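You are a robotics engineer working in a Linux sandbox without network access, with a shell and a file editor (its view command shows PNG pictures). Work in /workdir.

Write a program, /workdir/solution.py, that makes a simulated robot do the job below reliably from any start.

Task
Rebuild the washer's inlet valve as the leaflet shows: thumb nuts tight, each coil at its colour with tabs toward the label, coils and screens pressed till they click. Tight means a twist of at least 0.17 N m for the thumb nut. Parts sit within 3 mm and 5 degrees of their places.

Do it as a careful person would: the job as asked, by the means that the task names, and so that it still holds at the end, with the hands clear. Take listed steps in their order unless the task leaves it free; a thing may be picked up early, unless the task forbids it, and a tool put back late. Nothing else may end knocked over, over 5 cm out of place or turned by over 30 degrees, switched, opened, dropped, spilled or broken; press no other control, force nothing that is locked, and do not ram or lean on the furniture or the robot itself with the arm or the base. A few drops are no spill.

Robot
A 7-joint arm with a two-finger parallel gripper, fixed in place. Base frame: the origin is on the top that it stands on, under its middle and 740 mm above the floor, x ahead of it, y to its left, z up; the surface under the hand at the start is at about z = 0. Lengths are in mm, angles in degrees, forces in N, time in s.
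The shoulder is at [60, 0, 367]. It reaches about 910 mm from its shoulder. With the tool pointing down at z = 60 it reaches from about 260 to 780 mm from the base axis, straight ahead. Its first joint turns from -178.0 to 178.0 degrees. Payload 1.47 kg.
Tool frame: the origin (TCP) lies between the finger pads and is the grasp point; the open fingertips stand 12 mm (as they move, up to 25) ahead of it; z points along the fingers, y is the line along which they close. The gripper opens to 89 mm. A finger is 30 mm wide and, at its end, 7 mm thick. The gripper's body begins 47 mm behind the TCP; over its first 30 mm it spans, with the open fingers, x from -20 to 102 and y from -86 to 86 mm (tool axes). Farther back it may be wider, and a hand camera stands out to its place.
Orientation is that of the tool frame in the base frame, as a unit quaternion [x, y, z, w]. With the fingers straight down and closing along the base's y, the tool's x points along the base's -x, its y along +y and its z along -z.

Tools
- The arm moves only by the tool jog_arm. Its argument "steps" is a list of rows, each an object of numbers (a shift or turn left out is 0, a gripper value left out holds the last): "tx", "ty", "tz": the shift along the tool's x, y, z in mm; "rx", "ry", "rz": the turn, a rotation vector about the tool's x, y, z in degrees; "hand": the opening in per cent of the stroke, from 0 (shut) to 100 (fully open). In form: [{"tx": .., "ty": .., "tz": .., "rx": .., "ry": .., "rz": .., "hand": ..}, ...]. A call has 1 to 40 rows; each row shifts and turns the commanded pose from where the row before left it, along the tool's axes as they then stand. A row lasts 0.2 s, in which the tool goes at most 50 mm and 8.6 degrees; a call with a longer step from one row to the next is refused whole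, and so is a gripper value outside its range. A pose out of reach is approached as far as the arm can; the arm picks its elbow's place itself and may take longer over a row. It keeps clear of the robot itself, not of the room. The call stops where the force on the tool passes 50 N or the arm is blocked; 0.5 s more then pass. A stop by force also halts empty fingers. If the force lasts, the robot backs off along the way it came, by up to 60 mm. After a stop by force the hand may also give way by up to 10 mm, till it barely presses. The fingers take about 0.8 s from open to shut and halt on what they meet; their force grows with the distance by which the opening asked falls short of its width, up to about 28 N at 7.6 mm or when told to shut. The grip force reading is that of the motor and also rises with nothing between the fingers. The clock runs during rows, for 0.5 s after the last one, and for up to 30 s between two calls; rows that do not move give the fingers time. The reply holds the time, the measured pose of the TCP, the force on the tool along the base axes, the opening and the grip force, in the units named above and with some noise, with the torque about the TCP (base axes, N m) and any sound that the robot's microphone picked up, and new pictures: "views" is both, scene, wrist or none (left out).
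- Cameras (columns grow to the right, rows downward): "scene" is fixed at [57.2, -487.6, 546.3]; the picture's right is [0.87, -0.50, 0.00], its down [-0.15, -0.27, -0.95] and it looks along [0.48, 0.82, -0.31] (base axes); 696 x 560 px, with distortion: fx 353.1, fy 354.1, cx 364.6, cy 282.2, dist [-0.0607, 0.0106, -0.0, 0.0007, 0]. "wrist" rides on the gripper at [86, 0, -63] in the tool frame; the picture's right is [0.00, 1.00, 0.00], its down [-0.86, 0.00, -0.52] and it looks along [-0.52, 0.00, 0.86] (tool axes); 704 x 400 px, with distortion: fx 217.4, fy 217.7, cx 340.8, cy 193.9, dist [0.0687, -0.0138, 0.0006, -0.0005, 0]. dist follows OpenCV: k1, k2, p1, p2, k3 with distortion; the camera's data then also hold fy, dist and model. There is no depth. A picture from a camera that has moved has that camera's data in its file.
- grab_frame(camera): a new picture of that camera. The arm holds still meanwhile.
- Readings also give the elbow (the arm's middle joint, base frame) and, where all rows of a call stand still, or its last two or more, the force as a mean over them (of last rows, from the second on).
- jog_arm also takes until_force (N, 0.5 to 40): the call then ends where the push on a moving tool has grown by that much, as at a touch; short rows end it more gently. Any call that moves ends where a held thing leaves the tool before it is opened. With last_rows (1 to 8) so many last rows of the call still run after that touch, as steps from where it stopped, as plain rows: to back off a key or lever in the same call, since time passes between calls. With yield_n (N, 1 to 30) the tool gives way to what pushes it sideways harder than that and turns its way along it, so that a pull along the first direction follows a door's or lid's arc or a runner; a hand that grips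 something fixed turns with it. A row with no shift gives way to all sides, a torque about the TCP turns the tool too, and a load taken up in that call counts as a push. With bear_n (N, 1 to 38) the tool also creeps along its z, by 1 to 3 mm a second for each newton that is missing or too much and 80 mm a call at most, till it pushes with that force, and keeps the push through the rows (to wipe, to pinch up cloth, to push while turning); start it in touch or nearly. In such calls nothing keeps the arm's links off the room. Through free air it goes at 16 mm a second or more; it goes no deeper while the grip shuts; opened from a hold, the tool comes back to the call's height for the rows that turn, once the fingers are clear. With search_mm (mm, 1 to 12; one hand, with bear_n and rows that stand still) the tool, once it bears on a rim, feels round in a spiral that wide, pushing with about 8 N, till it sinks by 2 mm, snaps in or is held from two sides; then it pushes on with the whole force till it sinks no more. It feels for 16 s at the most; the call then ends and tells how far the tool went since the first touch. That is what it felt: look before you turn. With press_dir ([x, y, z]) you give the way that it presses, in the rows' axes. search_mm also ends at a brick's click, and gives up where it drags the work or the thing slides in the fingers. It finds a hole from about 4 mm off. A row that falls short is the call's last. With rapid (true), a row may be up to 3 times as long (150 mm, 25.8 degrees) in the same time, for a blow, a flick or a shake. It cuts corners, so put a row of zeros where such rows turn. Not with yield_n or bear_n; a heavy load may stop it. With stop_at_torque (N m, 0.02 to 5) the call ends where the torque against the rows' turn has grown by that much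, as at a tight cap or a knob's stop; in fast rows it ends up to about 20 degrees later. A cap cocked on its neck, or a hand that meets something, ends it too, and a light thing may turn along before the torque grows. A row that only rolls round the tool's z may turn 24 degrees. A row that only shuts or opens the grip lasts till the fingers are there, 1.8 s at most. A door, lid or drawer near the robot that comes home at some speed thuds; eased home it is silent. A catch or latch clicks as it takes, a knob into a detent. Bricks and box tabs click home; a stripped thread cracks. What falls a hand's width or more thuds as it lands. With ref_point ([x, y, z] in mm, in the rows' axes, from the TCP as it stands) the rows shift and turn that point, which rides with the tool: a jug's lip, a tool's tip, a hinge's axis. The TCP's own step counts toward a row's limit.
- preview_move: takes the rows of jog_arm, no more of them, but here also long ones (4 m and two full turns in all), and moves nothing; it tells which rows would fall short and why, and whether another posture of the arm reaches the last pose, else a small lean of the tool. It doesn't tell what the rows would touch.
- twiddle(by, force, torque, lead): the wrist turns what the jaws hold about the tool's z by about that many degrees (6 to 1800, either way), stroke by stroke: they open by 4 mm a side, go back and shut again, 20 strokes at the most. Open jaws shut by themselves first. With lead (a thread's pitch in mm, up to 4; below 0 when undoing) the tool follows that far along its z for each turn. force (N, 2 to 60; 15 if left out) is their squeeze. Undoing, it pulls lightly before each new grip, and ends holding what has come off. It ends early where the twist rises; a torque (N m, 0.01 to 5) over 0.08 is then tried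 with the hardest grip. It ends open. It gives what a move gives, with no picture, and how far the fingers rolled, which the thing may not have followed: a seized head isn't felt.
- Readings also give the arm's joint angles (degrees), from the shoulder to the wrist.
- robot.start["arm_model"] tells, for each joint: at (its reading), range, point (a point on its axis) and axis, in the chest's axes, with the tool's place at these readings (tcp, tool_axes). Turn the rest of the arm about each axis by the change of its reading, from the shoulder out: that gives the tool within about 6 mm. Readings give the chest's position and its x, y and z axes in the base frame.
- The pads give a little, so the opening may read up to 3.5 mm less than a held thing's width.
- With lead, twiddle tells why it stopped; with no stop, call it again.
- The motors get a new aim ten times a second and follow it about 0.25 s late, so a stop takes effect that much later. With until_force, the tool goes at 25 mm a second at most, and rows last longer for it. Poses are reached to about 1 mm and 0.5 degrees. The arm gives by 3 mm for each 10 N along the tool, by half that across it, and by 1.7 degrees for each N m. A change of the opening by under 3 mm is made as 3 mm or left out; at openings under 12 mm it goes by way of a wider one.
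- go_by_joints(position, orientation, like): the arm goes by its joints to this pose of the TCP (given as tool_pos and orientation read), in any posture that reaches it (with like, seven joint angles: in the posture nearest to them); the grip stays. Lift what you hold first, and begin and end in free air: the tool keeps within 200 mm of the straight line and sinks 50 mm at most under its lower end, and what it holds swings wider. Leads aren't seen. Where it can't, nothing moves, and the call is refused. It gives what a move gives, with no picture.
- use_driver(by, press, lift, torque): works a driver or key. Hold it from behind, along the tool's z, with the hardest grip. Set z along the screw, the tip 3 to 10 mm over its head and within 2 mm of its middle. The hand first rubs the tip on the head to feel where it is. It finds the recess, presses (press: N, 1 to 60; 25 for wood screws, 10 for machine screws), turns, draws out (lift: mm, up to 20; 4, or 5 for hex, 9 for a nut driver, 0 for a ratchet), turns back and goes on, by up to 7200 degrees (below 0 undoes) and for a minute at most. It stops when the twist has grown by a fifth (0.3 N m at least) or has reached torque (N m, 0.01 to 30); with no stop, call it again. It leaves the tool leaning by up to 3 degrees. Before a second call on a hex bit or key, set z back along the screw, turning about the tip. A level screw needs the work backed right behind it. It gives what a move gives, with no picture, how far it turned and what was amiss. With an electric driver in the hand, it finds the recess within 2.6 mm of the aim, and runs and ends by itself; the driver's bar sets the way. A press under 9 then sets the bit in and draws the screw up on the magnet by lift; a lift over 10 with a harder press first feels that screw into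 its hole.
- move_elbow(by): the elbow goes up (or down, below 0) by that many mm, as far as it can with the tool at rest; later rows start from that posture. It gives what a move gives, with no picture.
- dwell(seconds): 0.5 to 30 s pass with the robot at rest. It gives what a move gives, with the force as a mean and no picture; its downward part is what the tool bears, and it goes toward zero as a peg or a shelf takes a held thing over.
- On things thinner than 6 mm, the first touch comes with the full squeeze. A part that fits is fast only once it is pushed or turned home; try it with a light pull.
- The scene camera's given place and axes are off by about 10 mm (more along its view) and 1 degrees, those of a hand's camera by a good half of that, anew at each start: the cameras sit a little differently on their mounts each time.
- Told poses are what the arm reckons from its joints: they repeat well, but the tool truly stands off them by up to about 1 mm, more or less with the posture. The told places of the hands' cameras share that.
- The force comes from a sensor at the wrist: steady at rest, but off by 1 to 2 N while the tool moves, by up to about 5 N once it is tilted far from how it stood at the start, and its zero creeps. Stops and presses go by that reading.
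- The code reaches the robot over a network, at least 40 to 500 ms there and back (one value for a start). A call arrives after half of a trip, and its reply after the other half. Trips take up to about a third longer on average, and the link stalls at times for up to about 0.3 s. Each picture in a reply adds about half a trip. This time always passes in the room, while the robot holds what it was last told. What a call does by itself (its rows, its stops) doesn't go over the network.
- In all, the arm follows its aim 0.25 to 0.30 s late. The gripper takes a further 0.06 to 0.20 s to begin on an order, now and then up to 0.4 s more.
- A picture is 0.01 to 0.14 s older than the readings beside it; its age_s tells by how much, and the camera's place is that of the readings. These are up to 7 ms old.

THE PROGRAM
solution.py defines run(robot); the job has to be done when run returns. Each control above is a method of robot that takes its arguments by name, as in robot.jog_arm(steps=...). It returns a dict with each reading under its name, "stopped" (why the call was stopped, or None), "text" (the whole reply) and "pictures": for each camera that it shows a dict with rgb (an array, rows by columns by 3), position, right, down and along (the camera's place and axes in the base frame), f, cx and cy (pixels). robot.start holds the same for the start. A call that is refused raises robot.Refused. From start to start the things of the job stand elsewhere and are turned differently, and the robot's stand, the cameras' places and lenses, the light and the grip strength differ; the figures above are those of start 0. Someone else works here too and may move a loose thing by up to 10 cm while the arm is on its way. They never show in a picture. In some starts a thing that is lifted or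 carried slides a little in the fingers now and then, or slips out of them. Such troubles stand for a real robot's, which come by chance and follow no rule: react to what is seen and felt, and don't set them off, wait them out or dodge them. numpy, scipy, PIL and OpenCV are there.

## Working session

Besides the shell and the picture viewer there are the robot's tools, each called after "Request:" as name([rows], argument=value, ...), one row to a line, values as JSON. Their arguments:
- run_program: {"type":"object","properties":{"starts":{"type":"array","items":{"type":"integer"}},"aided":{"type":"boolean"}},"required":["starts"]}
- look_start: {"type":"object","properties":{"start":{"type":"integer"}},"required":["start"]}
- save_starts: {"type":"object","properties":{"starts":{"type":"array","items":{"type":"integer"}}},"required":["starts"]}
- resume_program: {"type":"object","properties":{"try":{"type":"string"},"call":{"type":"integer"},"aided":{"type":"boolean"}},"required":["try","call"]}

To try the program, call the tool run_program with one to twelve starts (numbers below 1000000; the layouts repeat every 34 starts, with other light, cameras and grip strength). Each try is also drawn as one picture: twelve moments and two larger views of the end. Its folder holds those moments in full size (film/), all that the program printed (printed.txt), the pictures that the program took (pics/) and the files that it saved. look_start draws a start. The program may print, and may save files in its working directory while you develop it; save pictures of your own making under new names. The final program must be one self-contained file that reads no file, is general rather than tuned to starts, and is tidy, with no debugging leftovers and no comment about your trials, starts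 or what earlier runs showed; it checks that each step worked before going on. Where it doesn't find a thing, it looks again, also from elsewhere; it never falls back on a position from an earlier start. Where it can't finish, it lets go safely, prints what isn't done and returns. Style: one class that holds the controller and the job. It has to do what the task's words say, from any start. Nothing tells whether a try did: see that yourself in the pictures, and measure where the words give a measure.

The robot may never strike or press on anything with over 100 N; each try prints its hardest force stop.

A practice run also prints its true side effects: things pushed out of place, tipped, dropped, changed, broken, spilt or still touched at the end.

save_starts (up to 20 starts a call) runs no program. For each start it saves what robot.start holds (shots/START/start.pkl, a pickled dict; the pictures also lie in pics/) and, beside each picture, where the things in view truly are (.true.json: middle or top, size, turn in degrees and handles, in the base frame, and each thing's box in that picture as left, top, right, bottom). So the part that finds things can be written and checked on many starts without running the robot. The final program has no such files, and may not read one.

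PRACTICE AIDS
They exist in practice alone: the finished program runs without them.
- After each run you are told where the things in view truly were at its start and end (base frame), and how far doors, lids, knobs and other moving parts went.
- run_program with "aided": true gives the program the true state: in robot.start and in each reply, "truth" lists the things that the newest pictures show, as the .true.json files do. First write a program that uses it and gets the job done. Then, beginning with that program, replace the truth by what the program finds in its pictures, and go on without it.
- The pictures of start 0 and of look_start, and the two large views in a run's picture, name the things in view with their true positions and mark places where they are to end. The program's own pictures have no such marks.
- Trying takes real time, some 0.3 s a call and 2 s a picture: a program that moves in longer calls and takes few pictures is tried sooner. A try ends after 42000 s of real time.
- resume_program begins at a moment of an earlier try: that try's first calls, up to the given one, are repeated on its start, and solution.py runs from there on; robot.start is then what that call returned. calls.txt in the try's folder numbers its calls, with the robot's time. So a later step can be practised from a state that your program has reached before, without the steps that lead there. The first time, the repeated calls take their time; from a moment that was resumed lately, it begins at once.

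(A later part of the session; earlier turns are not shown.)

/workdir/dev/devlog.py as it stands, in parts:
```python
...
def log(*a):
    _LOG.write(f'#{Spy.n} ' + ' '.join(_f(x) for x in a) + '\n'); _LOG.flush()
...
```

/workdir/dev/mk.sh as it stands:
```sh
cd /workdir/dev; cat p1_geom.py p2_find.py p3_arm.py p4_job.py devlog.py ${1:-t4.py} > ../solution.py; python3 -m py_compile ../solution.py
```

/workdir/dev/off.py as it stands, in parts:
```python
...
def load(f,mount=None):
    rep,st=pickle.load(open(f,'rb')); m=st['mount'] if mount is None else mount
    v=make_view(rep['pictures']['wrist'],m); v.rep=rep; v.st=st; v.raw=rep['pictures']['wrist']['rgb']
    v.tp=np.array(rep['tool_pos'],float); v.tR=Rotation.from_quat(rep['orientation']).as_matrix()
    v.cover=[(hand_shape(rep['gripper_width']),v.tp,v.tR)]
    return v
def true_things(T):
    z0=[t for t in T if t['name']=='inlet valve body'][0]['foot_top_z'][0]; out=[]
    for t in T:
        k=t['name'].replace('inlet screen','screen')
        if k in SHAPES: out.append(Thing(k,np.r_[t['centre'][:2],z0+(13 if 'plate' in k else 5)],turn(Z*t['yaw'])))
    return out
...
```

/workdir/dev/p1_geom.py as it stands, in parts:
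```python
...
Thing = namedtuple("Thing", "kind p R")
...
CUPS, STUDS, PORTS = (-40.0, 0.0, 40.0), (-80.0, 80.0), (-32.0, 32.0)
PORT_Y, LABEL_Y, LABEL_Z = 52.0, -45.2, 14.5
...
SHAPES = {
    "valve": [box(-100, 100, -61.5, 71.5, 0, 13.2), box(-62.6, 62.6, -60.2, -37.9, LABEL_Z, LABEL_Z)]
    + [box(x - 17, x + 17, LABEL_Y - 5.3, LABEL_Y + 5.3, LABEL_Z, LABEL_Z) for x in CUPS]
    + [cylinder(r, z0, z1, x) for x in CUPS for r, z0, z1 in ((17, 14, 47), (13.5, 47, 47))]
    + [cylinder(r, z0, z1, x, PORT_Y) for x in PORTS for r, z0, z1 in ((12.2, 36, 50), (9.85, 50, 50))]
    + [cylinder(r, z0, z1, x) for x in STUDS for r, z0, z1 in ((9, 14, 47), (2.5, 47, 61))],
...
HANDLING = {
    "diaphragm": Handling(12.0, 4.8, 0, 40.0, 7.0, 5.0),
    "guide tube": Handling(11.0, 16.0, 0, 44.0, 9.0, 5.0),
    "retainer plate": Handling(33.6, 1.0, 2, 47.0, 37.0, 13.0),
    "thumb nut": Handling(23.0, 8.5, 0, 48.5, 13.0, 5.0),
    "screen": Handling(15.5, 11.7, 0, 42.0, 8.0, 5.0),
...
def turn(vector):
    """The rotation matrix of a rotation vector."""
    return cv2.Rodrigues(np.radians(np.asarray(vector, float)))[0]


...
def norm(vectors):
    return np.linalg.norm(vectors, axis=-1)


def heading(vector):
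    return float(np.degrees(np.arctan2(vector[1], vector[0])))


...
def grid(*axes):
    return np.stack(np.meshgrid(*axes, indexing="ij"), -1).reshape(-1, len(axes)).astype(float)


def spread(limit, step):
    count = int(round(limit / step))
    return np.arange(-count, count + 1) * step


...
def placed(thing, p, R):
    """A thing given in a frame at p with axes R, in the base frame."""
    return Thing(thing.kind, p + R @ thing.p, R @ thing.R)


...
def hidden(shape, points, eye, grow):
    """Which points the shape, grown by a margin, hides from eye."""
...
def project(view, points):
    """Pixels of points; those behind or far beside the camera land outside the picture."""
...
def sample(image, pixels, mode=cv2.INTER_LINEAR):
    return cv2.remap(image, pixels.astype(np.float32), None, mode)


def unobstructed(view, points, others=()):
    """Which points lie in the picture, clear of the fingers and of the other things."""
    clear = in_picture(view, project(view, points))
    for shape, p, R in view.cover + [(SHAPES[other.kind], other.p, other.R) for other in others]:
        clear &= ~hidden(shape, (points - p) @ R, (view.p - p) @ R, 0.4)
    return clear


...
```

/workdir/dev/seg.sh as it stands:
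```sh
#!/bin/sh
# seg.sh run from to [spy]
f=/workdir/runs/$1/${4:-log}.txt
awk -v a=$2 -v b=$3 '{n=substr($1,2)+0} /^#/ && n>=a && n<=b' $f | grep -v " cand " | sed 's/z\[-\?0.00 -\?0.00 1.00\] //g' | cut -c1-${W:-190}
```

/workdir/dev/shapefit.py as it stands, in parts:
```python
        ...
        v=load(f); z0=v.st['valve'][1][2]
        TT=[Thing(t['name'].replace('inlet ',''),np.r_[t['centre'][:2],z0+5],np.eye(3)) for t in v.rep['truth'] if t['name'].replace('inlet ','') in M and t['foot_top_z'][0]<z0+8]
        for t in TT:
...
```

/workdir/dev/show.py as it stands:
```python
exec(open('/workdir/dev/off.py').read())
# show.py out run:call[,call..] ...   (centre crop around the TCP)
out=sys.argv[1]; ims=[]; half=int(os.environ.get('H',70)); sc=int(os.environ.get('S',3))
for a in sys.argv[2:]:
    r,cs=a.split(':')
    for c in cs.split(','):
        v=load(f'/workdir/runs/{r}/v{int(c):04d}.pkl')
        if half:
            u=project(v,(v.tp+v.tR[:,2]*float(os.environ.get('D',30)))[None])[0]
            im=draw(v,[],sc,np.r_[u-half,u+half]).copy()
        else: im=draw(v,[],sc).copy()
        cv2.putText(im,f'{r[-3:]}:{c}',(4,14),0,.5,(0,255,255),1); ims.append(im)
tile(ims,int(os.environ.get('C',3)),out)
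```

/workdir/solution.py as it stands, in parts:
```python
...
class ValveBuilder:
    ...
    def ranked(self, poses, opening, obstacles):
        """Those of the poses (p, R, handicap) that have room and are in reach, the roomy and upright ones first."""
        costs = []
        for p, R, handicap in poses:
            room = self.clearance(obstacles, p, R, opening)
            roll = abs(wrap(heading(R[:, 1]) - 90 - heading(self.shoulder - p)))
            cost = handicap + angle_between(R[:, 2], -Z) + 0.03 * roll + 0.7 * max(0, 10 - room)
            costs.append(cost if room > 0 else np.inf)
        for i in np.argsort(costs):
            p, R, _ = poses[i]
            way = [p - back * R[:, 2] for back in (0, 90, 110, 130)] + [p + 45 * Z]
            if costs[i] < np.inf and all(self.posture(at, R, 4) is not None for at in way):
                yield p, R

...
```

View /tmp/a.png

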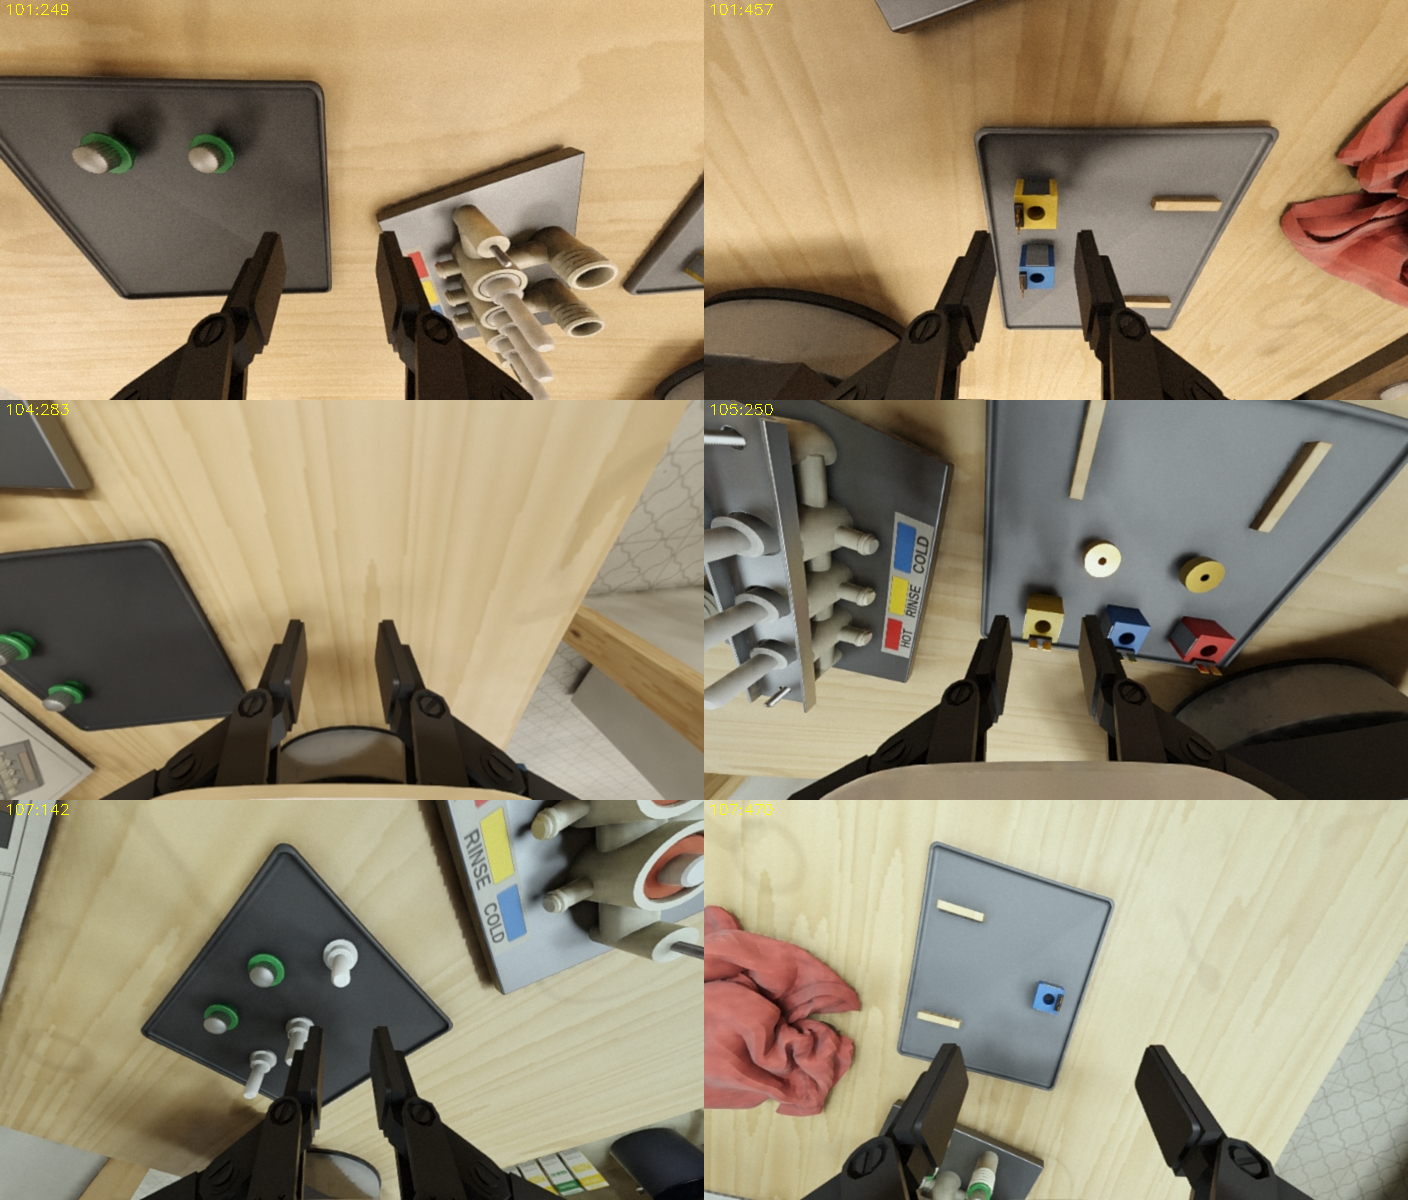

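```bash
cd /workdir/dev && cat > slides.py <<'E'
exec(open('/workdir/dev/off.py').read())
TOP={'diaphragm':13,'guide tube':40,'retainer plate':7.5,'thumb nut':17,'screen':23}
def true_of(rep,t):
    T=[x for x in rep.get('truth') or [] if x['name'].endswith(t.kind)]
    return min(T,key=lambda x:norm(x['centre']-t.p),default=None)
if __name__=='__main__':
  for r in sys.argv[1:]:
    for f in sorted(glob.glob(r+'/v*.pkl')):
        rep,st=pickle.load(open(f,'rb'))
        if st.get('held'):
            p,R=np.array(rep['tool_pos']),Rotation.from_quat(rep['orientation']).as_matrix(); h=placed(Thing(*st['held']),p,R); t=true_of(rep,h)
            if t:
                d=(t['centre']-h.p-h.R[:,2]*TOP.get(h.kind,36)/2)@R
                if norm(d[:2])>1.9 or abs(d[2])>2.2 or t['tilt']>2: print(r[-3:],f[-8:-4],h.kind,d,t['tilt'],rep['gripper_width'])
E
python3 slides.py ../runs/013_start10[1-7]; export W=210;  ./seg.sh 013_start104 242 275 | grep -v -E "sight|TRUE inlet"
```

```text
101 0367 screen [ 1.91  1.26 -1.77] 0 16.1
104 0246 retainer plate [-0.24 -1.26  2.66] 1 33.6
104 0248 retainer plate [-0.65 -1.34  2.39] 1 33.6
104 0252 retainer plate [-0.57 -1.21  2.41] 0 33.6
104 0257 retainer plate [-0.62 -0.99  2.51] 0 33.6
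104 0259 retainer plate [-0.58 -1.02  2.82] 0 33.6
104 0263 retainer plate [-0.11 -1.14  2.29] 0 33.6
104 0268 retainer plate [-0.47 -1.57  2.73] 0 33.6
104 0270 retainer plate [-0.55 -0.49  2.61] 0 33.6
106 0103 diaphragm [-0.29  0.4   2.84] 0 11.2
106 0105 diaphragm [-0.64 -0.37  3.14] 0 11.2
#246 held (0.58, [0.67 0.05 0.01], [-0.06 0.51 0.23]) (0.66, [-0.71 -0.09 2.19], [-0.00 -0.44 0.13]) 0.49 <retainer plate [520.48 85.84 100.92] yaw163.6>
#246       TRUE retainer plate [521.0, 87.0, 102.0] y-16.0 t1 [96.0, 107.0]
#246 valve 0.79 [-0.07 -0.19 -0.00] 0.06
#248 held (0.59, [0.51 0.05 0.00], [-0.06 0.50 0.21]) (0.69, [-0.89 -0.11 2.22], [0.01 -0.48 0.14]) 0.51 <retainer plate [520.88 85.64 92.72] yaw163.6>
#248       TRUE retainer plate [521.0, 87.0, 94.0] y-16.0 t1 [88.0, 99.0]
#248 valve 0.79 [0.10 -0.09 -0.00] -0.05
#250 lower 4 [0.88 0.29 12.15] (-0.10, 0.20, -0.90) None
#251 search time_s: 411.6
#251 TROUBLE the retainer plate doesn't go in
#253 ===== retainer plate 0 42.94
#257 held (0.52, [0.10 -0.10 -0.00], [-0.03 -0.07 0.11]) (0.67, [-0.66 -0.09 1.89], [-0.00 0.05 0.22]) 0.52 <retainer plate [520.94 85.99 100.82] yaw163.6>
#257       TRUE retainer plate [521.0, 87.0, 102.0] y-16.0 t0 [98.0, 106.0]
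#257 valve 0.80 [-0.04 0.34 -0.00] 0.02
#259 held (0.49, [0.08 0.11 -0.00], [-0.03 -0.11 0.11]) (0.69, [-0.61 0.12 2.16], [-0.01 0.14 0.21]) 0.47 <retainer plate [520.84 85.99 93.12] yaw163.6>
#259       TRUE retainer plate [521.0, 87.0, 94.0] y-16.0 t0 [90.0, 98.0]
#259 valve 0.78 [-0.06 -0.40 -0.00] 0.01
#261 lower 4 [0.78 -0.34 15.65] (0.00, 0.20, -1.00) None
#262 search time_s: 430.8
#262 TROUBLE the retainer plate doesn't go in
#264 ===== retainer plate 0 43.63
#268 held (0.52, [0.03 -0.13 -0.00], [-0.01 -0.17 -0.02]) (0.70, [-0.47 0.04 3.23], [-0.02 -0.59 0.22]) 0.52 <retainer plate [520.59 85.49 101.01] yaw163.5>
#268       TRUE retainer plate [521.0, 87.0, 102.0] y-16.0 t0 [98.0, 106.0]
#268 valve 0.80 [0.01 0.10 -0.00] -0.02
#270 held (0.52, [-0.06 -0.14 -0.00], [-0.02 -0.09 0.03]) (0.69, [-0.72 -0.06 2.19], [0.01 0.03 0.12]) 0.52 <retainer plate [520.99 85.49 92.91] yaw163.5>
#270       TRUE retainer plate [521.0, 86.0, 94.0] y-16.0 t0 [90.0, 98.0]
#270 valve 0.80 [0.02 0.05 -0.00] 0.06
#272 lower 4 [0.65 -0.49 2.85] (-0.20, 0.00, 0.50) None
#273 search time_s: 465.9
```

```bash
cd /workdir/dev && grep -h -B1 "search_mm" ../runs/013_start10[1347]/spy.txt | sed 's/press_dir=\[[^]]*\]//; s/T\[[^]]*\]//' | cut -c1-330; W=150 ./seg.sh 013_start104 228 243 | grep -v yaws
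```

```text
#238 424.8 jog_arm until_force=4 n=16 tx=-3.52 ty=-0.06 tz=22.73 -> [387.4, -252.7, 80.3] F[0.0, -0.4, -0.1]  w10.8 g22.7 stopped in row 14: force 
#239 442.2 jog_arm bear_n=6 search_mm=3  n=3 -> [388.5, -251.5, 78.0] F[-4.4, 0.3, 6.6]  w10.8 g23.0  {'the tool went since the first touch': [1.0, 1.4, 0.0]}
--
#275 499.2 jog_arm until_force=4 n=34 tx=-0.1 ty=0.1 tz=51.0 -> [399.6, -295.3, 71.2] F[-0.3, -0.6, -0.7]  w33.6 g23.5 stopped in row 29: force 
#276 506.1 jog_arm bear_n=6 search_mm=3  n=3 -> [397.8, -295.4, 64.6] F[0.5, 0.8, 1.0]  w33.6 g23.6 stopped in row 3: it sank and bears again, or is held from two sides; the commanded pose is now the measured one {'the tool went since the first touch': [-1.8, 0.0, -0.3]}
--
#369 936.7 jog_arm until_force=4 n=15 tx=-0.04 ty=0.02 tz=22.0 -> [354.6, -337.6, 76.0] F[-0.2, 0.3, 0.9]  w16.1 g23.4 stopped in row 11: force 
#370 939.7 jog_arm bear_n=6 search_mm=3  n=3 -> [354.7, -336.8, 71.2] F[-0.3, 0.4, 1.6]  w16.1 g24.1 stopped in row 3: it sank and bears again, or is held from two sides; the commanded pose is now the measured one {'the tool went since the first touch': [-0.1, 0.9, -5.0]}
--
#81 161.1 jog_arm until_force=4 n=14 tx=1.05 ty=0.01 tz=20.97 -> [420.0, 145.6, 74.3] F[-0.4, -0.1, -0.4]  w11.6 g22.5 stopped in row 10: force 
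#82 175.8 jog_arm bear_n=6 search_mm=3  n=3 -> [419.4, 145.3, 71.7] F[-0.4, 0.0, -0.4]  w11.6 g22.2 stopped in row 3: the force on the tool passed its limit at 50 N (the readings are from after the stop); the commanded pose is now the measured one {'the tool went since the first touch': [-0.7, -0.2, -0.2], 'stops so far': '1, th
--
#183 272.4 jog_arm until_force=4 n=16 tx=-0.04 ty=-0.01 tz=23.0 -> [520.4, 85.8, 90.6] F[0.2, 0.4, -0.1]  w10.8 g22.8 stopped in row 11: force 
#184 290.3 jog_arm bear_n=6 search_mm=3  n=3 -> [520.4, 85.5, 83.8] F[-2.6, -0.3, 6.0]  w10.8 g22.4  {'the tool went since the first touch': [-0.3, -0.2, 0.0]}
--
#209 323.5 jog_arm until_force=4 n=16 tz=23.0 -> [559.0, 74.3, 93.0] F[0.2, 0.4, 0.1]  w10.8 g22.9 stopped in row 10: force 
#210 341.4 jog_arm bear_n=6 search_mm=3  n=3 -> [558.0, 76.1, 85.6] F[-0.3, -4.7, 6.1]  w10.8 g23.3  {'the tool went since the first touch': [-1.0, 1.5, -0.1]}
--
#250 408.4 jog_arm until_force=4 n=34 tx=-7.96 ty=-0.05 tz=50.38 -> [518.0, 87.0, 85.4] F[-0.1, 0.2, -0.9]  w33.6 g23.5 stopped in row 26: force 
#251 411.6 jog_arm bear_n=6 search_mm=3  n=3 -> [516.6, 86.8, 76.3] F[-0.3, -0.1, 1.3]  w33.6 g22.9 stopped in row 3: it sank and bears again, or is held from two sides; the commanded pose is now the measured one {'the tool went since the first touch': [-1.1, -0.3, -8.3]}
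--
#261 427.7 jog_arm until_force=4 n=34 tx=-7.96 ty=-0.05 tz=50.38 -> [517.8, 86.3, 88.9] F[0.0, 0.2, -1.0]  w33.6 g23.4 stopped in row 23: force 
#262 430.8 jog_arm bear_n=6 search_mm=3  n=3 -> [517.2, 86.0, 76.1] F[-0.1, -0.3, 0.9]  w33.6 g23.2 stopped in row 3: it sank and bears again, or is held from two sides; the commanded pose is now the measured one {'the tool went since the first touch': [-0.4, -0.9, -8.2]}
--
#272 448.5 jog_arm until_force=4 n=34 tx=-7.96 ty=-0.05 tz=50.38 -> [517.7, 86.3, 76.1] F[-0.2, 0.0, 0.5]  w33.6 g22.7 stopped in row 32: force 
#273 465.9 jog_arm bear_n=6 search_mm=3  n=3 -> [515.8, 88.3, 74.1] F[4.1, -3.4, -1.4]  w33.6 g23.2  {'the tool went since the first touch': [-1.8, 1.7, -2.0]}
--
#394 928.4 jog_arm until_force=4 n=15 tx=-0.04 ty=-0.05 tz=22.0 -> [504.9, 144.1, 84.5] F[-0.1, 1.1, 0.2]  w16.0 g22.4 stopped in row 10: force 
#395 936.3 jog_arm bear_n=6 search_mm=3  n=3 -> [504.0, 143.8, 80.0] F[0.5, 1.0, 1.8]  w16.0 g22.8 stopped in row 3: it sank and bears again, or is held from two sides; the commanded pose is now the measured one {'the tool went since the first touch': [-1.3, -0.5, 0.4]}
--
#192 270.5 jog_arm until_force=4 n=16 tx=-0.06 ty=0.01 tz=23.0 -> [432.5, 293.4, 89.8] F[-0.2, -0.6, 0.9]  w10.8 g23.4 stopped in row 11: force 
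#193 281.2 jog_arm bear_n=6 search_mm=3  n=3 -> [431.4, 295.0, 82.3] F[-0.3, -0.5, 1.1]  w10.8 g23.8 stopped in row 3: it sank and bears again, or is held from two sides; the commanded pose is now the measured one {'the tool went since the first touch': [-1.0, 1.6, 0.0]}
#234 sight 0.80 0.80 <retainer plate [780.24 143.50 11.66] yaw172.0>
#234 sighted <retainer plate [780.24 143.50 11.66] yaw172.1>
#234       TRUE retainer plate [780.0, 145.0, 16.0] y-8.0 t0 [12.0, 20.0]
#236 sight 0.84 0.84 <retainer plate [780.44 143.61 11.66] yaw172.0>
#236 sighted <retainer plate [780.33 143.55 11.52] yaw172.0>
#236       TRUE retainer plate [780.0, 145.0, 16.0] y-8.0 t0 [12.0, 20.0]
#238 sight 0.83 0.83 <retainer plate [780.21 143.60 11.52] yaw172.1>
#238 sighted <retainer plate [780.29 143.57 11.51] yaw172.0>
#238       TRUE retainer plate [780.0, 145.0, 16.0] y-8.0 t0 [12.0, 20.0]
#241 REF 33.60 <retainer plate [780.27 143.42 11.51] yaw172.0>
#241       TRUE retainer plate [780.0, 145.0, 16.0] y-8.0 t0 [12.0, 20.0]
```

```bash
cd /workdir/dev && sh mk.sh && python3 plan_test.py | awk '{m=0; for(i=3;i<NF;i++){v=$i+0; if(v<0)v=-v; if(v>m)m=v}; if(m>=12||$0~/NONE|X/)print}' ; sed -i 's/for back in (0, 90, 110, 130)\] + \[p + 45 \* Z\]/for back in (0, 45)] + [p + 20 * Z]/' ../solution.py; echo; python3 plan_test.py | awk '{m=0; for(i=3;i<NF;i++){v=$i+0; if(v<0)v=-v; if(v>m)m=v}; if(m>=12||$0~/NONE|X/)print}'; sh mk.sh
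```

```text
0 True 0 0 0 0 0 0 -12^190 0 -12 0 0 -15 0 0 6.9s
1 False 3 12 24 0 3 18^186 0 0 0 0 0 0 0 0 5.6s
2 False 0 0 9 0 0 0 -6 0 -12 0 0 -15 0 0 6.4s
3 False 0 0 -6 0 0 -6 0 0 6 0 -3 21 0 9 5.6s
4 False 0 0 3 0 0 0 -9 0 -9 0 0 -12 0 0 5.7s
5 False 0 0 3 0 0 0 -9 0 -9 0 0 -12 0 0 5.8s
7 False 0 -6 -21 0 0 -12 0 0 0 0 -3 0 0 0 7.9s
8 False 0 0 -12 0 0 -6 0 0 0 0 0 0 0 0 6.1s
9 True 0 0 0 0 0 0 -9 0 -12 0 0 -15 0 0 6.9s
10 True 0 0 9 0 0 0 -6 0 -12 0 0 -15 0 0 6.8s
11 True 0 0 0 0 0 0 -15^189 0 -15 0 0 -18 0 -3 7.6s
12 True 0 3 15 0 0 6^182 -3 0 -6 0 0 -6 0 0 6.6s
14 False 0 6 18 0 0 12^187 0 0 0 0 0 -3 0 0 6.4s
15 False 0 0 -12 0 0 -6 0 0 0 0 0 0 0 0 7.0s
16 False 0 0 3 0 0 0 -6 0 -9 0 0 -12 0 0 6.4s
17 False 0 0 -6 0 0 -12 0 0 0 0 -12 0 0 0 8.2s
18 True 0 6 18 0 0 21^185 0 0 -3 0 0^185 -6 0 0 6.4s
19 True 0 0 3 0 0 0 -3 0 -9 0 0 -12 0 0 7.0s
23 False 0 0 -12 0 0 -6 6 0 0 0 0 0 0 0 6.8s
24 False 0 0 3 0 0 0 -6 0 -9 0 0 -15 0 0 6.0s
25 False 0 0 3 0 0 0 -9^183 0 -12 0 0 -15 0 0 6.3s
26 False 0 0 -12 0 0 -6 0 0 0 0 0 0 0 0 6.2s
27 False 0 0 6 0 0 0 -12^180 0 -12 0 0 -15 0 0 6.7s
28 False 0 -6 -21 0 0 -12 0 0 0 0 -3 0 0 0 8.3s
29 False 0 -3 -18 0 0 -9 3 0 0 0 0 0 0 0 7.3s
30 False 0 -3 -18 0 -6 -18 0 0 0 -3 -18 3 0 0 9.9s
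31 False 0 -3 -15 0 0 -9 0 0 0 0 0 0 0 0 6.7s
32 True 0 9 21 0 3 12 -6 0 -6 0 0 -6 0 0 6.6s

0 True 0 0 0 0 0 0 -12^190 0 -12 0 0 -15 0 0 6.3s
1 False 0 9 21 0 3 18^186 0 0 0 0 0 0 0 0 5.6s
2 False 0 0 6 0 0 0 -6 0 -12 0 0 -15 0 0 6.5s
3 False 0 0 -6 0 0 -6 0 0 6 0 -3 18 0 9 5.7s
4 False 0 0 0 0 0 0 -9 0 -9 0 0 -12 0 0 5.8s
5 False 0 0 0 0 0 0 -9 0 -9 0 0 -12 0 0 5.9s
7 False 0 -6 -21 0 0 -12 0 0 0 0 -3 0 0 0 7.9s
8 False 0 0 -12 0 0 -6 0 0 0 0 0 0 0 0 6.0s
9 True 0 0 0 0 0 0 -9 0 -12 0 0 -15 0 0 6.8s
10 True 0 0 6 0 0 0 -6 0 -12 0 0 -15 0 0 6.7s
11 True 0 0 0 0 0 0 -15^189 0 -15 0 0 -18 0 -3 7.5s
12 True 0 3 12 0 0 3^182 -3 0 -6 0 0 -6 0 0 6.2s
14 False 0 6 15 0 0 12^187 0 0 0 0 0 -3 0 0 6.3s
15 False 0 0 -12 0 0 -6 0 0 0 0 0 0 0 0 6.8s
16 False 0 0 3 0 0 0 -6 0 -9 0 0 -12 0 0 6.1s
17 False 0 0 -6 0 0 -12 0 0 0 0 -12 0 0 0 7.4s
18 True 0 6 15 0 0 21^185 0 0 -3 0 0^185 -6 0 0 5.6s
19 True 0 0 3 0 0 0 -3 0 -9 0 0 -12 0 0 6.1s
23 False 0 0 -12 0 0 -6 6 0 0 0 0 0 0 0 6.7s
24 False 0 0 3 0 0 0 -6 0 -9 0 0 -15 0 0 6.1s
25 False 0 0 3 0 0 0 -9^183 0 -12 0 0 -15 0 0 6.9s
26 False 0 0 -12 0 0 -6 0 0 0 0 0 0 0 0 6.7s
27 False 0 0 6 0 0 0 -12^180 0 -12 0 0 -15 0 0 7.3s
28 False 0 -6 -21 0 0 -12 0 0 0 0 -3 0 0 0 8.9s
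29 False 0 -3 -18 0 0 -9 0 0 0 0 0 0 0 0 7.7s
30 False 0 -3 -18 0 -6 -18 0 0 0 -3 -18 0 0 0 10.5s
31 False 0 -3 -15 0 0 -9 0 0 0 0 0 0 0 0 7.1s
32 True 0 6 18 0 3 9 -6 0 -6 0 0 -6 0 0 6.9s
```

```bash
cd /workdir/dev && cat > wb.py <<'E'
exec(open('/workdir/dev/off.py').read())
def label_view(r):
    n=[int(l.split()[0][1:]) for l in open(r+'/log.txt') if ' label ' in l][-1]
    return load(f'{r}/v{n:04d}.pkl')
def hsv(c): return cv2.cvtColor(np.float32(c).reshape(1,-1,3)/255,cv2.COLOR_RGB2HSV)[0]
def gains(r):
    v=label_view(r); V=Thing(*v.st['valve'])
    c=sample(v.rgb,project(v,grid(spread(58,1),np.arange(-58,-52),[LABEL_Z])@V.R.T+V.p)[None])[0]
    w=np.percentile(c,80,axis=0); return w.mean()/w,w,v,V
if __name__=='__main__':
  for r in sorted(glob.glob('/workdir/runs/01[123]_*')):
    try: g,w,v,V=gains(r)
    except Exception as e: continue
    P=np.array([grid(x + spread(12, 3), LABEL_Y + spread(3, 1.5), [LABEL_Z]) for x in CUPS])
    c=np.median(sample(v.rgb,project(v,P@V.R.T+V.p)),1); a,b=hsv(c),hsv(c*g); o=np.argsort((b[:,0]+30)%360)
    print(r[-9:],w.round(),'raw',a[o,0].round(),'wb',b[o,0].round(),b[o,1].round(2))
E
python3 wb.py
```

```text
1_start35 [156. 156. 148.] raw [  3.  54. 209.] wb [  2.  53. 212.] [0.77 0.72 0.63]
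1_start37 [152. 154. 141.] raw [  5.  53. 212.] wb [  2.  51. 217.] [0.58 0.58 0.53]
1_start41 [153. 161. 150.] raw [  4.  57. 209.] wb [  3.  53. 213.] [0.86 0.74 0.65]
1_start45 [171. 183. 183.] raw [  1.  61. 211.] wb [  1.  54. 213.] [0.65 0.57 0.52]
1_start46 [187. 185. 168.] raw [  5.  55. 208.] wb [  3.  56. 213.] [0.71 0.64 0.57]
1_start48 [180. 183. 170.] raw [  5.  57. 208.] wb [  3.  55. 212.] [0.71 0.65 0.6 ]
1_start56 [158. 164. 154.] raw [  3.  56. 213.] wb [  1.  52. 217.] [0.68 0.62 0.58]
1_start64 [170. 168. 154.] raw [  5.  51. 213.] wb [  1.  52. 216.] [0.59 0.68 0.66]
2_start37 [154. 155. 143.] raw [  6.  54. 213.] wb [  2.  52. 217.] [0.58 0.58 0.52]
2_start41 [147. 155. 145.] raw [  4.  56. 210.] wb [  3.  52. 214.] [0.86 0.74 0.66]
2_start45 [192. 204. 205.] raw [  1.  60. 211.] wb [  1.  54. 213.] [0.65 0.56 0.51]
2_start48 [180. 182. 170.] raw [  5.  57. 208.] wb [  3.  56. 212.] [0.71 0.66 0.6 ]
2_start52 [212. 203. 191.] raw [  3.  50. 213.] wb [  2.  53. 215.] [0.61 0.57 0.53]
2_start56 [160. 167. 156.] raw [  3.  56. 213.] wb [  2.  52. 217.] [0.69 0.61 0.58]
2_start62 [194. 193. 180.] raw [  5.  54. 211.] wb [  3.  54. 215.] [0.63 0.55 0.44]
2_start64 [169. 168. 153.] raw [  5.  51. 213.] wb [  1.  52. 217.] [0.59 0.69 0.66]
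_start101 [165. 151. 129.] raw [  5.  48. 213.] wb [  2.  54. 217.] [0.72 0.69 0.57]
_start102 [183. 193. 184.] raw [  5.  60. 210.] wb [  3.  55. 213.] [0.64 0.64 0.63]
_start103 [215. 223. 206.] raw [  5.  58. 205.] wb [  3.  55. 211.] [0.68 0.63 0.59]
_start104 [202. 197. 182.] raw [  5.  53. 210.] wb [  3.  54. 214.] [0.68 0.6  0.52]
_start105 [155. 157. 149.] raw [  3.  54. 214.] wb [  1.  52. 216.] [0.59 0.58 0.56]
_start106 [239. 235. 223.] raw [  5.  56. 210.] wb [  2.  57. 213.] [0.53 0.45 0.45]
_start107 [197. 207. 200.] raw [  3.  59. 210.] wb [  2.  55. 212.] [0.7  0.66 0.61]
```

```bash
cd /workdir/dev && cat > hues.py <<'E'
__name__='x'
exec(open('/workdir/dev/wb.py').read())
H={}
for r in sorted(glob.glob('/workdir/runs/01[23]_*')):
    g=gains(r)[0]; S={}
    for f in sorted(glob.glob(r+'/v*.pkl'))[14::2]:
        v=load(f); T=v.rep['truth']; V=Thing(*v.st['valve'])
        for t in T:
            k=t['name'].replace('inlet screen','screen')
            if k in HANDLING and t['foot_top_z'][0]-V.p[2]<8 and norm(t['centre']-v.p)<330 and norm(t['centre']-v.tp)>50:
                th=Thing(k,np.r_[t['centre'][:2],V.p[2]+5],turn(Z*t['yaw'])); shape=SHAPES[k]; angles = np.radians(np.arange(15, 360, 30))
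                for solid in (solid for solid in shape if solid.tint):
                    ring = np.c_[np.cos(angles), np.sin(angles)]
                    ring /= 1 if solid.round else np.abs(ring).max(1)[:, None]
                    points = np.vstack([np.c_[ring * r, 0 * angles + z] for r, z in ((0.8, 1), (1, 0), (0.8, -1))])
                    points = (solid.low + solid.high + points * (solid.high - solid.low)) / 2
                    points = points[~hidden(shape, points, (v.p - th.p) @ th.R, -0.25)] @ th.R.T + th.p
                    points = points[unobstructed(v, points)]
                    if len(points): S.setdefault(solid.tint,[]).extend(hsv(sample(v.rgb, project(v, points)[None])[0]*g))
    for k,c in S.items():
        c=np.array(c); c[:,0]=(c[:,0]+40)%360-40; H.setdefault(k,[]).append(np.percentile(c,[20,50,80],axis=0).T.ravel())
for k,h in H.items(): print(k,len(h),'\n  min',np.min(h,0),'\n  max',np.max(h,0))
E
python3 hues.py
```

```text
brass 12 
  min [36.73 39.31 41.02  0.13  0.55  0.65  0.27  0.45  0.49] 
  max [40.26 44.2  50.43  0.66  0.67  0.71  0.43  0.58  0.82]
yellow 13 
  min [41.06 50.51 54.    0.1   0.36  0.49  0.3   0.6   0.77] 
  max [50.4  56.33 58.22  0.5   0.58  0.69  0.58  0.83  0.95]
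orange 15 
  min [ 9.42 10.4  11.87  0.4   0.58  0.65  0.22  0.38  0.54] 
  max [11.48 13.94 16.44  0.58  0.68  0.77  0.45  0.59  0.76]
white 15 
  min [  9.    26.79 219.06   0.01   0.02   0.03   0.29   0.44   0.57] 
  max [ 37.1  227.52 256.87   0.03   0.11   0.24   0.61   0.78   0.9 ]
blue 11 
  min [210.36 213.74 216.93   0.04   0.09   0.51   0.22   0.26   0.26] 
  max [219.31 219.31 223.29   0.57   0.57   0.62   0.43   0.78   0.88]
green 15 
  min [122.34 128.29 130.77   0.26   0.44   0.51   0.17   0.27   0.38] 
  max [135.72 137.51 138.92   0.46   0.54   0.61   0.38   0.53   0.61]
red 5 
  min [-5.02 -0.5   2.58  0.15  0.35  0.61  0.26  0.5   0.71] 
  max [-0.07  2.03  4.14  0.34  0.61  0.69  0.31  0.84  0.91]
```

```bash
cd /workdir/dev && cat shapefit.py; grep -h -B3 "another way" ../runs/013_start104/log.txt | grep -v TRUE | cut -c1-120; grep -h -A1 "yaws" ../runs/013_start10[1457]/log.txt | grep -B1 coil | grep yaws | tr '\n' ' '; H=40 S=6 D=45 C=3 python3 show.py /tmp/a.png 013_start104:519,521,524 013_start107:455,457,465
```

```text
exec(open('/workdir/dev/off.py').read())
import random; random.seed(1)
M={'diaphragm':(lambda p:[cylinder(p[0],p[6],p[1]),cylinder(p[2],p[1],p[3]),cylinder(p[4],p[5],p[5])],[12,3.8,6,12.3,5.3,13,0.2]),
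'guide tube':(lambda p:[cylinder(p[0],0,p[1]),cylinder(p[2],p[1],p[3]),cylinder(p[4],p[3],p[5]),cylinder(p[6],p[7],p[7])],[12.4,3,9,11.4,5.5,38.5,4.3,40]),
'screen':(lambda p:[cylinder(p[0],0,p[1]),cylinder(p[2],p[1],p[3]),cylinder(p[4],p[3],p[5])],[8.8,8,12.5,10.3,7.7,20])}
I={k:[] for k in M}
for s in (35,37,41,45,46,48,56,64):
    fs=sorted(glob.glob(f'/workdir/runs/011_start{s}/v*.pkl'))[21:]
    for f in random.sample(fs,min(len(fs),9)):
        v=load(f); z0=v.st['valve'][1][2]
        TT=[Thing(t['name'].replace('inlet ',''),np.r_[t['centre'][:2],z0+5],np.eye(3)) for t in v.rep['truth'] if t['name'].replace('inlet ','') in M and t['foot_top_z'][0]<z0+8]
        for t in TT:
            if norm(t.p-v.p)<200 and angle_between(v.R[:,2],(t.p-v.p)/norm(t.p-v.p))<35 and unobstructed(v,t.p+grid([-8,8],[-8,8],[0,30]),[u for u in TT if u is not t]).all(): I[t.kind].append((v,t))
for k,(mk,p) in M.items():
    p=np.array(p,float); inst=I[k][:70]
    for it in range(5):
        SHAPES[k]=mk(p); inst=[(v,fit([v],t,[3,3,.3],[0,0,0])) for v,t in inst]
        def sc(q): SHAPES[k]=mk(q); return np.mean([edge_score(v,t) for v,t in inst])
        s0=sc(p)
        for i in range(len(p)):
            ds=np.array([-.8,-.4,0,.4,.8]); y=[sc(p+d*np.eye(len(p))[i]) for d in ds]; c=np.polyfit(ds,y,2)
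            p[i]+=np.clip(-c[1]/2/c[0],-.5,.5) if c[0]<0 else .3*np.sign(c[1])
        print(k,len(inst),'%.3f'%s0,p)
#468 sight 0.65 0.65 <yellow coil [701.59 43.61 3.66] z[0.00 0.00 1.00] yaw-9.1>
#468 sighted <yellow coil [701.60 43.59 3.66] z[0.00 0.00 1.00] yaw-8.9>
#468 TROUBLE the yellow coil stands another way round
--
#507 sight 0.59 0.59 <blue coil [765.88 35.01 3.66] z[0.00 -0.00 1.00] yaw-8.2>
#507 sighted <blue coil [765.87 34.97 3.66] z[0.00 -0.00 1.00] yaw-7.9>
#507 TROUBLE the blue coil stands another way round
--
#537 sight 0.61 0.61 <blue coil [769.47 35.93 3.66] z[0.00 -0.00 1.00] yaw-9.3>
#537 sighted <blue coil [769.46 35.92 3.66] z[0.00 -0.00 1.00] yaw-9.2>
#537 TROUBLE the blue coil stands another way round
#414 yaws [0.70 0.52 0.50 0.43] #457 yaws [0.66 0.45 0.48 0.37] #483 yaws [0.65 0.46 0.45 0.36] #509 yaws [0.67 0.45 0.50 0.38] #535 yaws [0.67 0.47 0.46 0.37] #568 yaws [0.65 0.43 0.47 0.42] #436 yaws [0.65 0.48 0.59 0.33] #468 yaws [0.59 0.49 0.70 0.49] #478 yaws [0.71 0.48 0.59 0.51] #507 yaws [0.43 0.44 0.66 0.41] #517 yaws [0.68 0.41 0.45 0.44] #537 yaws [0.55 0.44 0.65 0.45] #547 yaws [0.66 0.45 0.55 0.44] #391 yaws [0.67 0.51 0.48 0.48] #420 yaws [0.68 0.45 0.55 0.44] #449 yaws [0.69 0.48 0.52 0.39] #415 yaws [0.72 0.50 0.61 0.41] #443 yaws [0.77 0.47 0.59 0.55] 
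```

View /tmp/a.png

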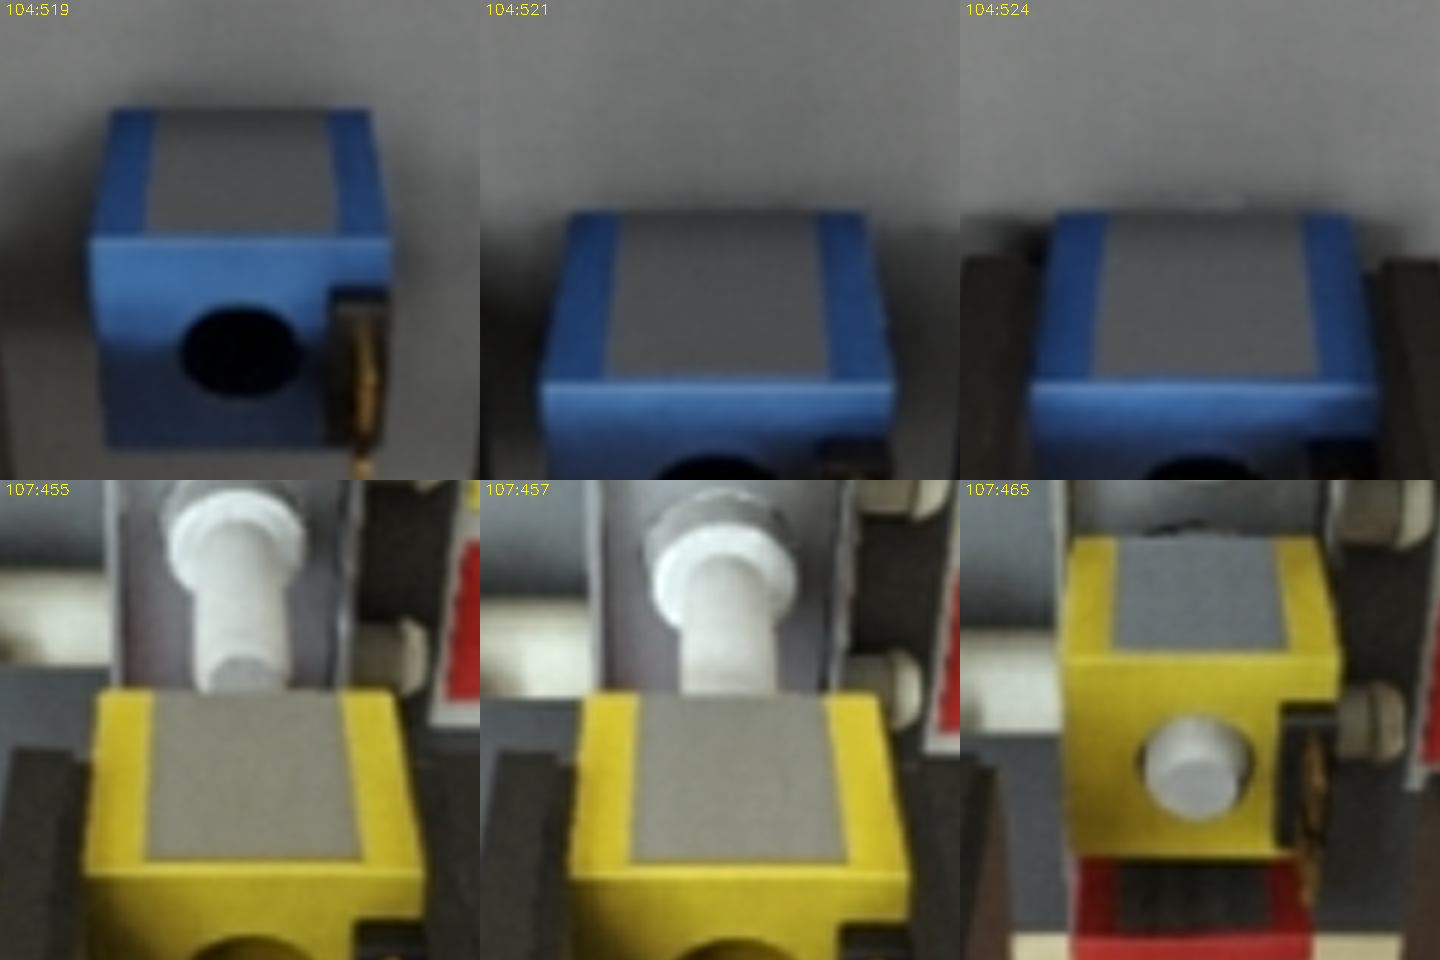

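```bash
cd /workdir/dev && cat > lowers.py <<'E'
import sys,re
for r in sys.argv[1:]:
    out=[]
    for l in open(r+'/log.txt'):
        w=l.split()
        if len(w)<2 or w[0][0]!='#': continue
        if w[1]=='=====': out.append('|'+w[2][0]+w[2][1])
        elif w[1]=='lower': out.append((w[2]+'N' if w[2]!='4' else '')+'%.1f'%float(w[5][:-1])+('!' if 'snap' in l else ''))
        elif w[1]=='search': out.append('S')
        elif w[1]=='TROUBLE': out.append('T'+w[0])
    print(r[-4:],' '.join(out).replace(' |','|'))
E
python3 lowers.py ../runs/013_start10[1457]; grep -h " seat " ../runs/013_start10[1457]/log.txt | sed 's/ coil/coil/; s/guide //; s/retainer //; s/thumb //; s/[][]//g' | awk '{k=$3; if(k~/coil/)k="coil"; a[k]=a[k]" "$5"/"$6; d=sqrt($7^2+$8^2+$9^2); t=sqrt($10^2+$11^2+$12^2); if(d>D[k])D[k]=d; if(t>T[k])T[k]=t} END{for(k in a)print k,D[k],T[k],a[k]}'; python3 - <<'E'
import pickle
rep,st=pickle.load(open('/workdir/runs/013_start107/v0475.pkl','rb')); print([(t[0],t[1].round()) for t in st['loose']]); t=st['tall'].astype(float); import numpy as np
d=np.linalg.norm(t[:,:2]-st['valve'][1][:2],axis=1); print(len(t),t[np.argsort(d)[:5]].round(), [ (x['centre'],x['yaw']) for x in pickle.load(open('/workdir/runs/013_start107/v0009.pkl','rb'))[0]['truth'] if 'leaflet' in x['name']]); d=np.linalg.norm(t[:,:2]-[701,274],axis=1); print(t[np.argsort(d)[:3]].round())
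E
```

```text
t101 |di 2.4|di 1.9|di T#119|di 2.8|gu 0.1|gu 0.1|gu 1.8 S|re T#249|re 6.9 S|th 6.4|th 6.2|sc 4.8 S 20N-1.7!|sc 1.2 20N1.1 30N-1.1!|re 2.1 20N2.0 30N0.7!|ye T#457|ye T#483|ye T#509|ye 2.2 20N2.1 30N1.0!|bl 2.0 20N1.9 30N0.3!
t104 |di 2.9|di 2.0|di 0.9|gu 0.5|gu 7.2 S|gu 9.1 S|re T#224|re 12.2 S T#251|re 15.7 S T#262|re 2.9 S|th T#283|th 5.7|th T#335|th 6.3|sc 6.6 S 20N0.7!|sc 2.7 20N2.7 30N-0.2 38N-1.2!|re 2.0 20N0.9!|ye T#468|ye 2.0 20N1.9 30N0.2!|bl T#507|bl T#525|bl T#537|bl 1.6 20N1.6 30N-0.5!
t105 |di 2.4|di 1.3|di 2.3|gu -0.1|gu 0.2|gu -0.2|re -0.2|th T#252|th 5.6|th 5.7|sc 0.2 20N0.1 30N-1.2!|sc -0.0 20N-1.3!|re 2.1 20N1.8 30N0.3!|ye 2.2 20N2.1 30N0.7!|bl 1.8 20N0.8!
t107 |di 1.9|di 2.1|di 1.6|gu T#142|gu 0.3|gu 7.4 S|gu -0.1|re T#255|re -0.2|th 4.8|th 5.4|sc 2.3 20N2.3 30N-1.2!|sc 2.0 20N0.9!|re 2.0 20N0.7!|ye 1.8 20N1.3 30N0.1!|bl T#465|bl T#470|bl T#475|bl T#480
screen 1.37069 2.35002  0.64/0.19 0.69/0.18 0.76/0.88 0.78/0.94 0.75/0.75 0.73/0.59 0.76/0.94 0.76/1.00
nut 1.21244 1.46697  0.73/1.00 0.78/1.00 0.73/1.00 0.67/1.00 0.74/1.00 0.76/1.00 0.69/1.00 0.73/1.00
plate 1.05594 4.4529  0.72/1.00 0.67/1.00 0.68/1.00 0.80/1.00
tube 1.32476 0.812158  0.46/0.61 0.51/0.55 0.51/0.60 0.54/1.00 0.53/0.96 0.49/1.00 0.48/0.98 0.58/1.00 0.44/1.00 0.54/0.92 0.52/0.88 0.60/1.00
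coil 1.55711 1.99146  0.66/0.85 0.67/0.00 0.70/0.08 0.57/0.86 0.73/0.77 0.62/0.85 0.54/0.85 0.61/0.85 0.59/0.85 0.58/0.85 0.62/0.85
diaphragm 1.06682 2.59392  0.72/0.63 0.73/0.63 0.77/0.63 0.81/0.74 0.83/0.71 0.77/0.75 0.79/0.71 0.76/0.69 0.84/0.63 0.79/0.69 0.82/0.62 0.78/0.65
[('guide tube', array([688., 128.,   3.]))]
1575 [[495. 473.  58.]
 [483. 484.  89.]
 [485. 486.  89.]
 [484. 487.  78.]
 [516. 480.  84.]] []
[[680. 292.  62.]
 [607. 499.  59.]
 [579. 487.  64.]]
```

```bash
cd /workdir/dev && cat > bias.py <<'E'
__name__='x'
exec(open('/workdir/dev/slides.py').read())
def vec(s): return np.array(re.search(r'\[([^\]]*)\]',s)[1].replace(',',' ').split(),float)
for r in sys.argv[1:]:
    L=[l for l in open(r+'/log.txt') if l[0]=='#']; spy={int(l.split()[0][1:]):l for l in open(r+'/spy.txt')}; E=[]
    for i,l in enumerate(L):
        if ' lower 4 ' in l and ' valve ' in L[i-1]:
            n=int(L[i-1].split()[0][1:]); rep,st=pickle.load(open(f'{r}/v{n:04d}.pkl','rb'))
            p,R=np.array(rep['tool_pos']),Rotation.from_quat(rep['orientation']).as_matrix(); h=placed(Thing(*st['held']),p,R); t=true_of(rep,h)
            V=Thing(*st['valve']); vp=V.p+vec(L[i-1]); tv=[x for x in rep['truth'] if 'body' in x['name']][0]
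            A=turn(Z*heading(p-[60,0,0]))
            E.append(np.r_[((t['centre']-h.p)@A)[:2],((tv['centre']-5*V.R[:,1]-vp)@A)[:2],(vec(l)@A)[:2]])
    print(r[-4:],len(E),'held,valve,tcp-at-touch mean',np.mean(E,0),'sd',np.std(E,0))
E
python3 bias.py ../runs/013_start10[1457] ../runs/012_start52
```

```text
t101 14 held,valve,tcp-at-touch mean [ 0.49 -0.83  0.36 -0.62  0.24 -0.21] sd [0.46 0.34 0.17 0.39 0.26 0.27]
t104 16 held,valve,tcp-at-touch mean [-0.15  0.84  0.18  0.7   0.26 -0.08] sd [0.53 0.41 0.46 0.25 0.42 0.28]
t105 14 held,valve,tcp-at-touch mean [ 0.49 -0.21  0.83 -0.19  0.25 -0.23] sd [0.39 0.32 0.22 0.46 0.36 0.36]
t107 13 held,valve,tcp-at-touch mean [ 0.32  0.76  0.67  0.81  0.3  -0.07] sd [0.41 0.42 0.19 0.22 0.32 0.32]
rt52 14 held,valve,tcp-at-touch mean [-0.24  0.22  0.61  0.27  0.47 -0.02] sd [0.52 0.36 0.3  0.32 0.39 0.23]
```

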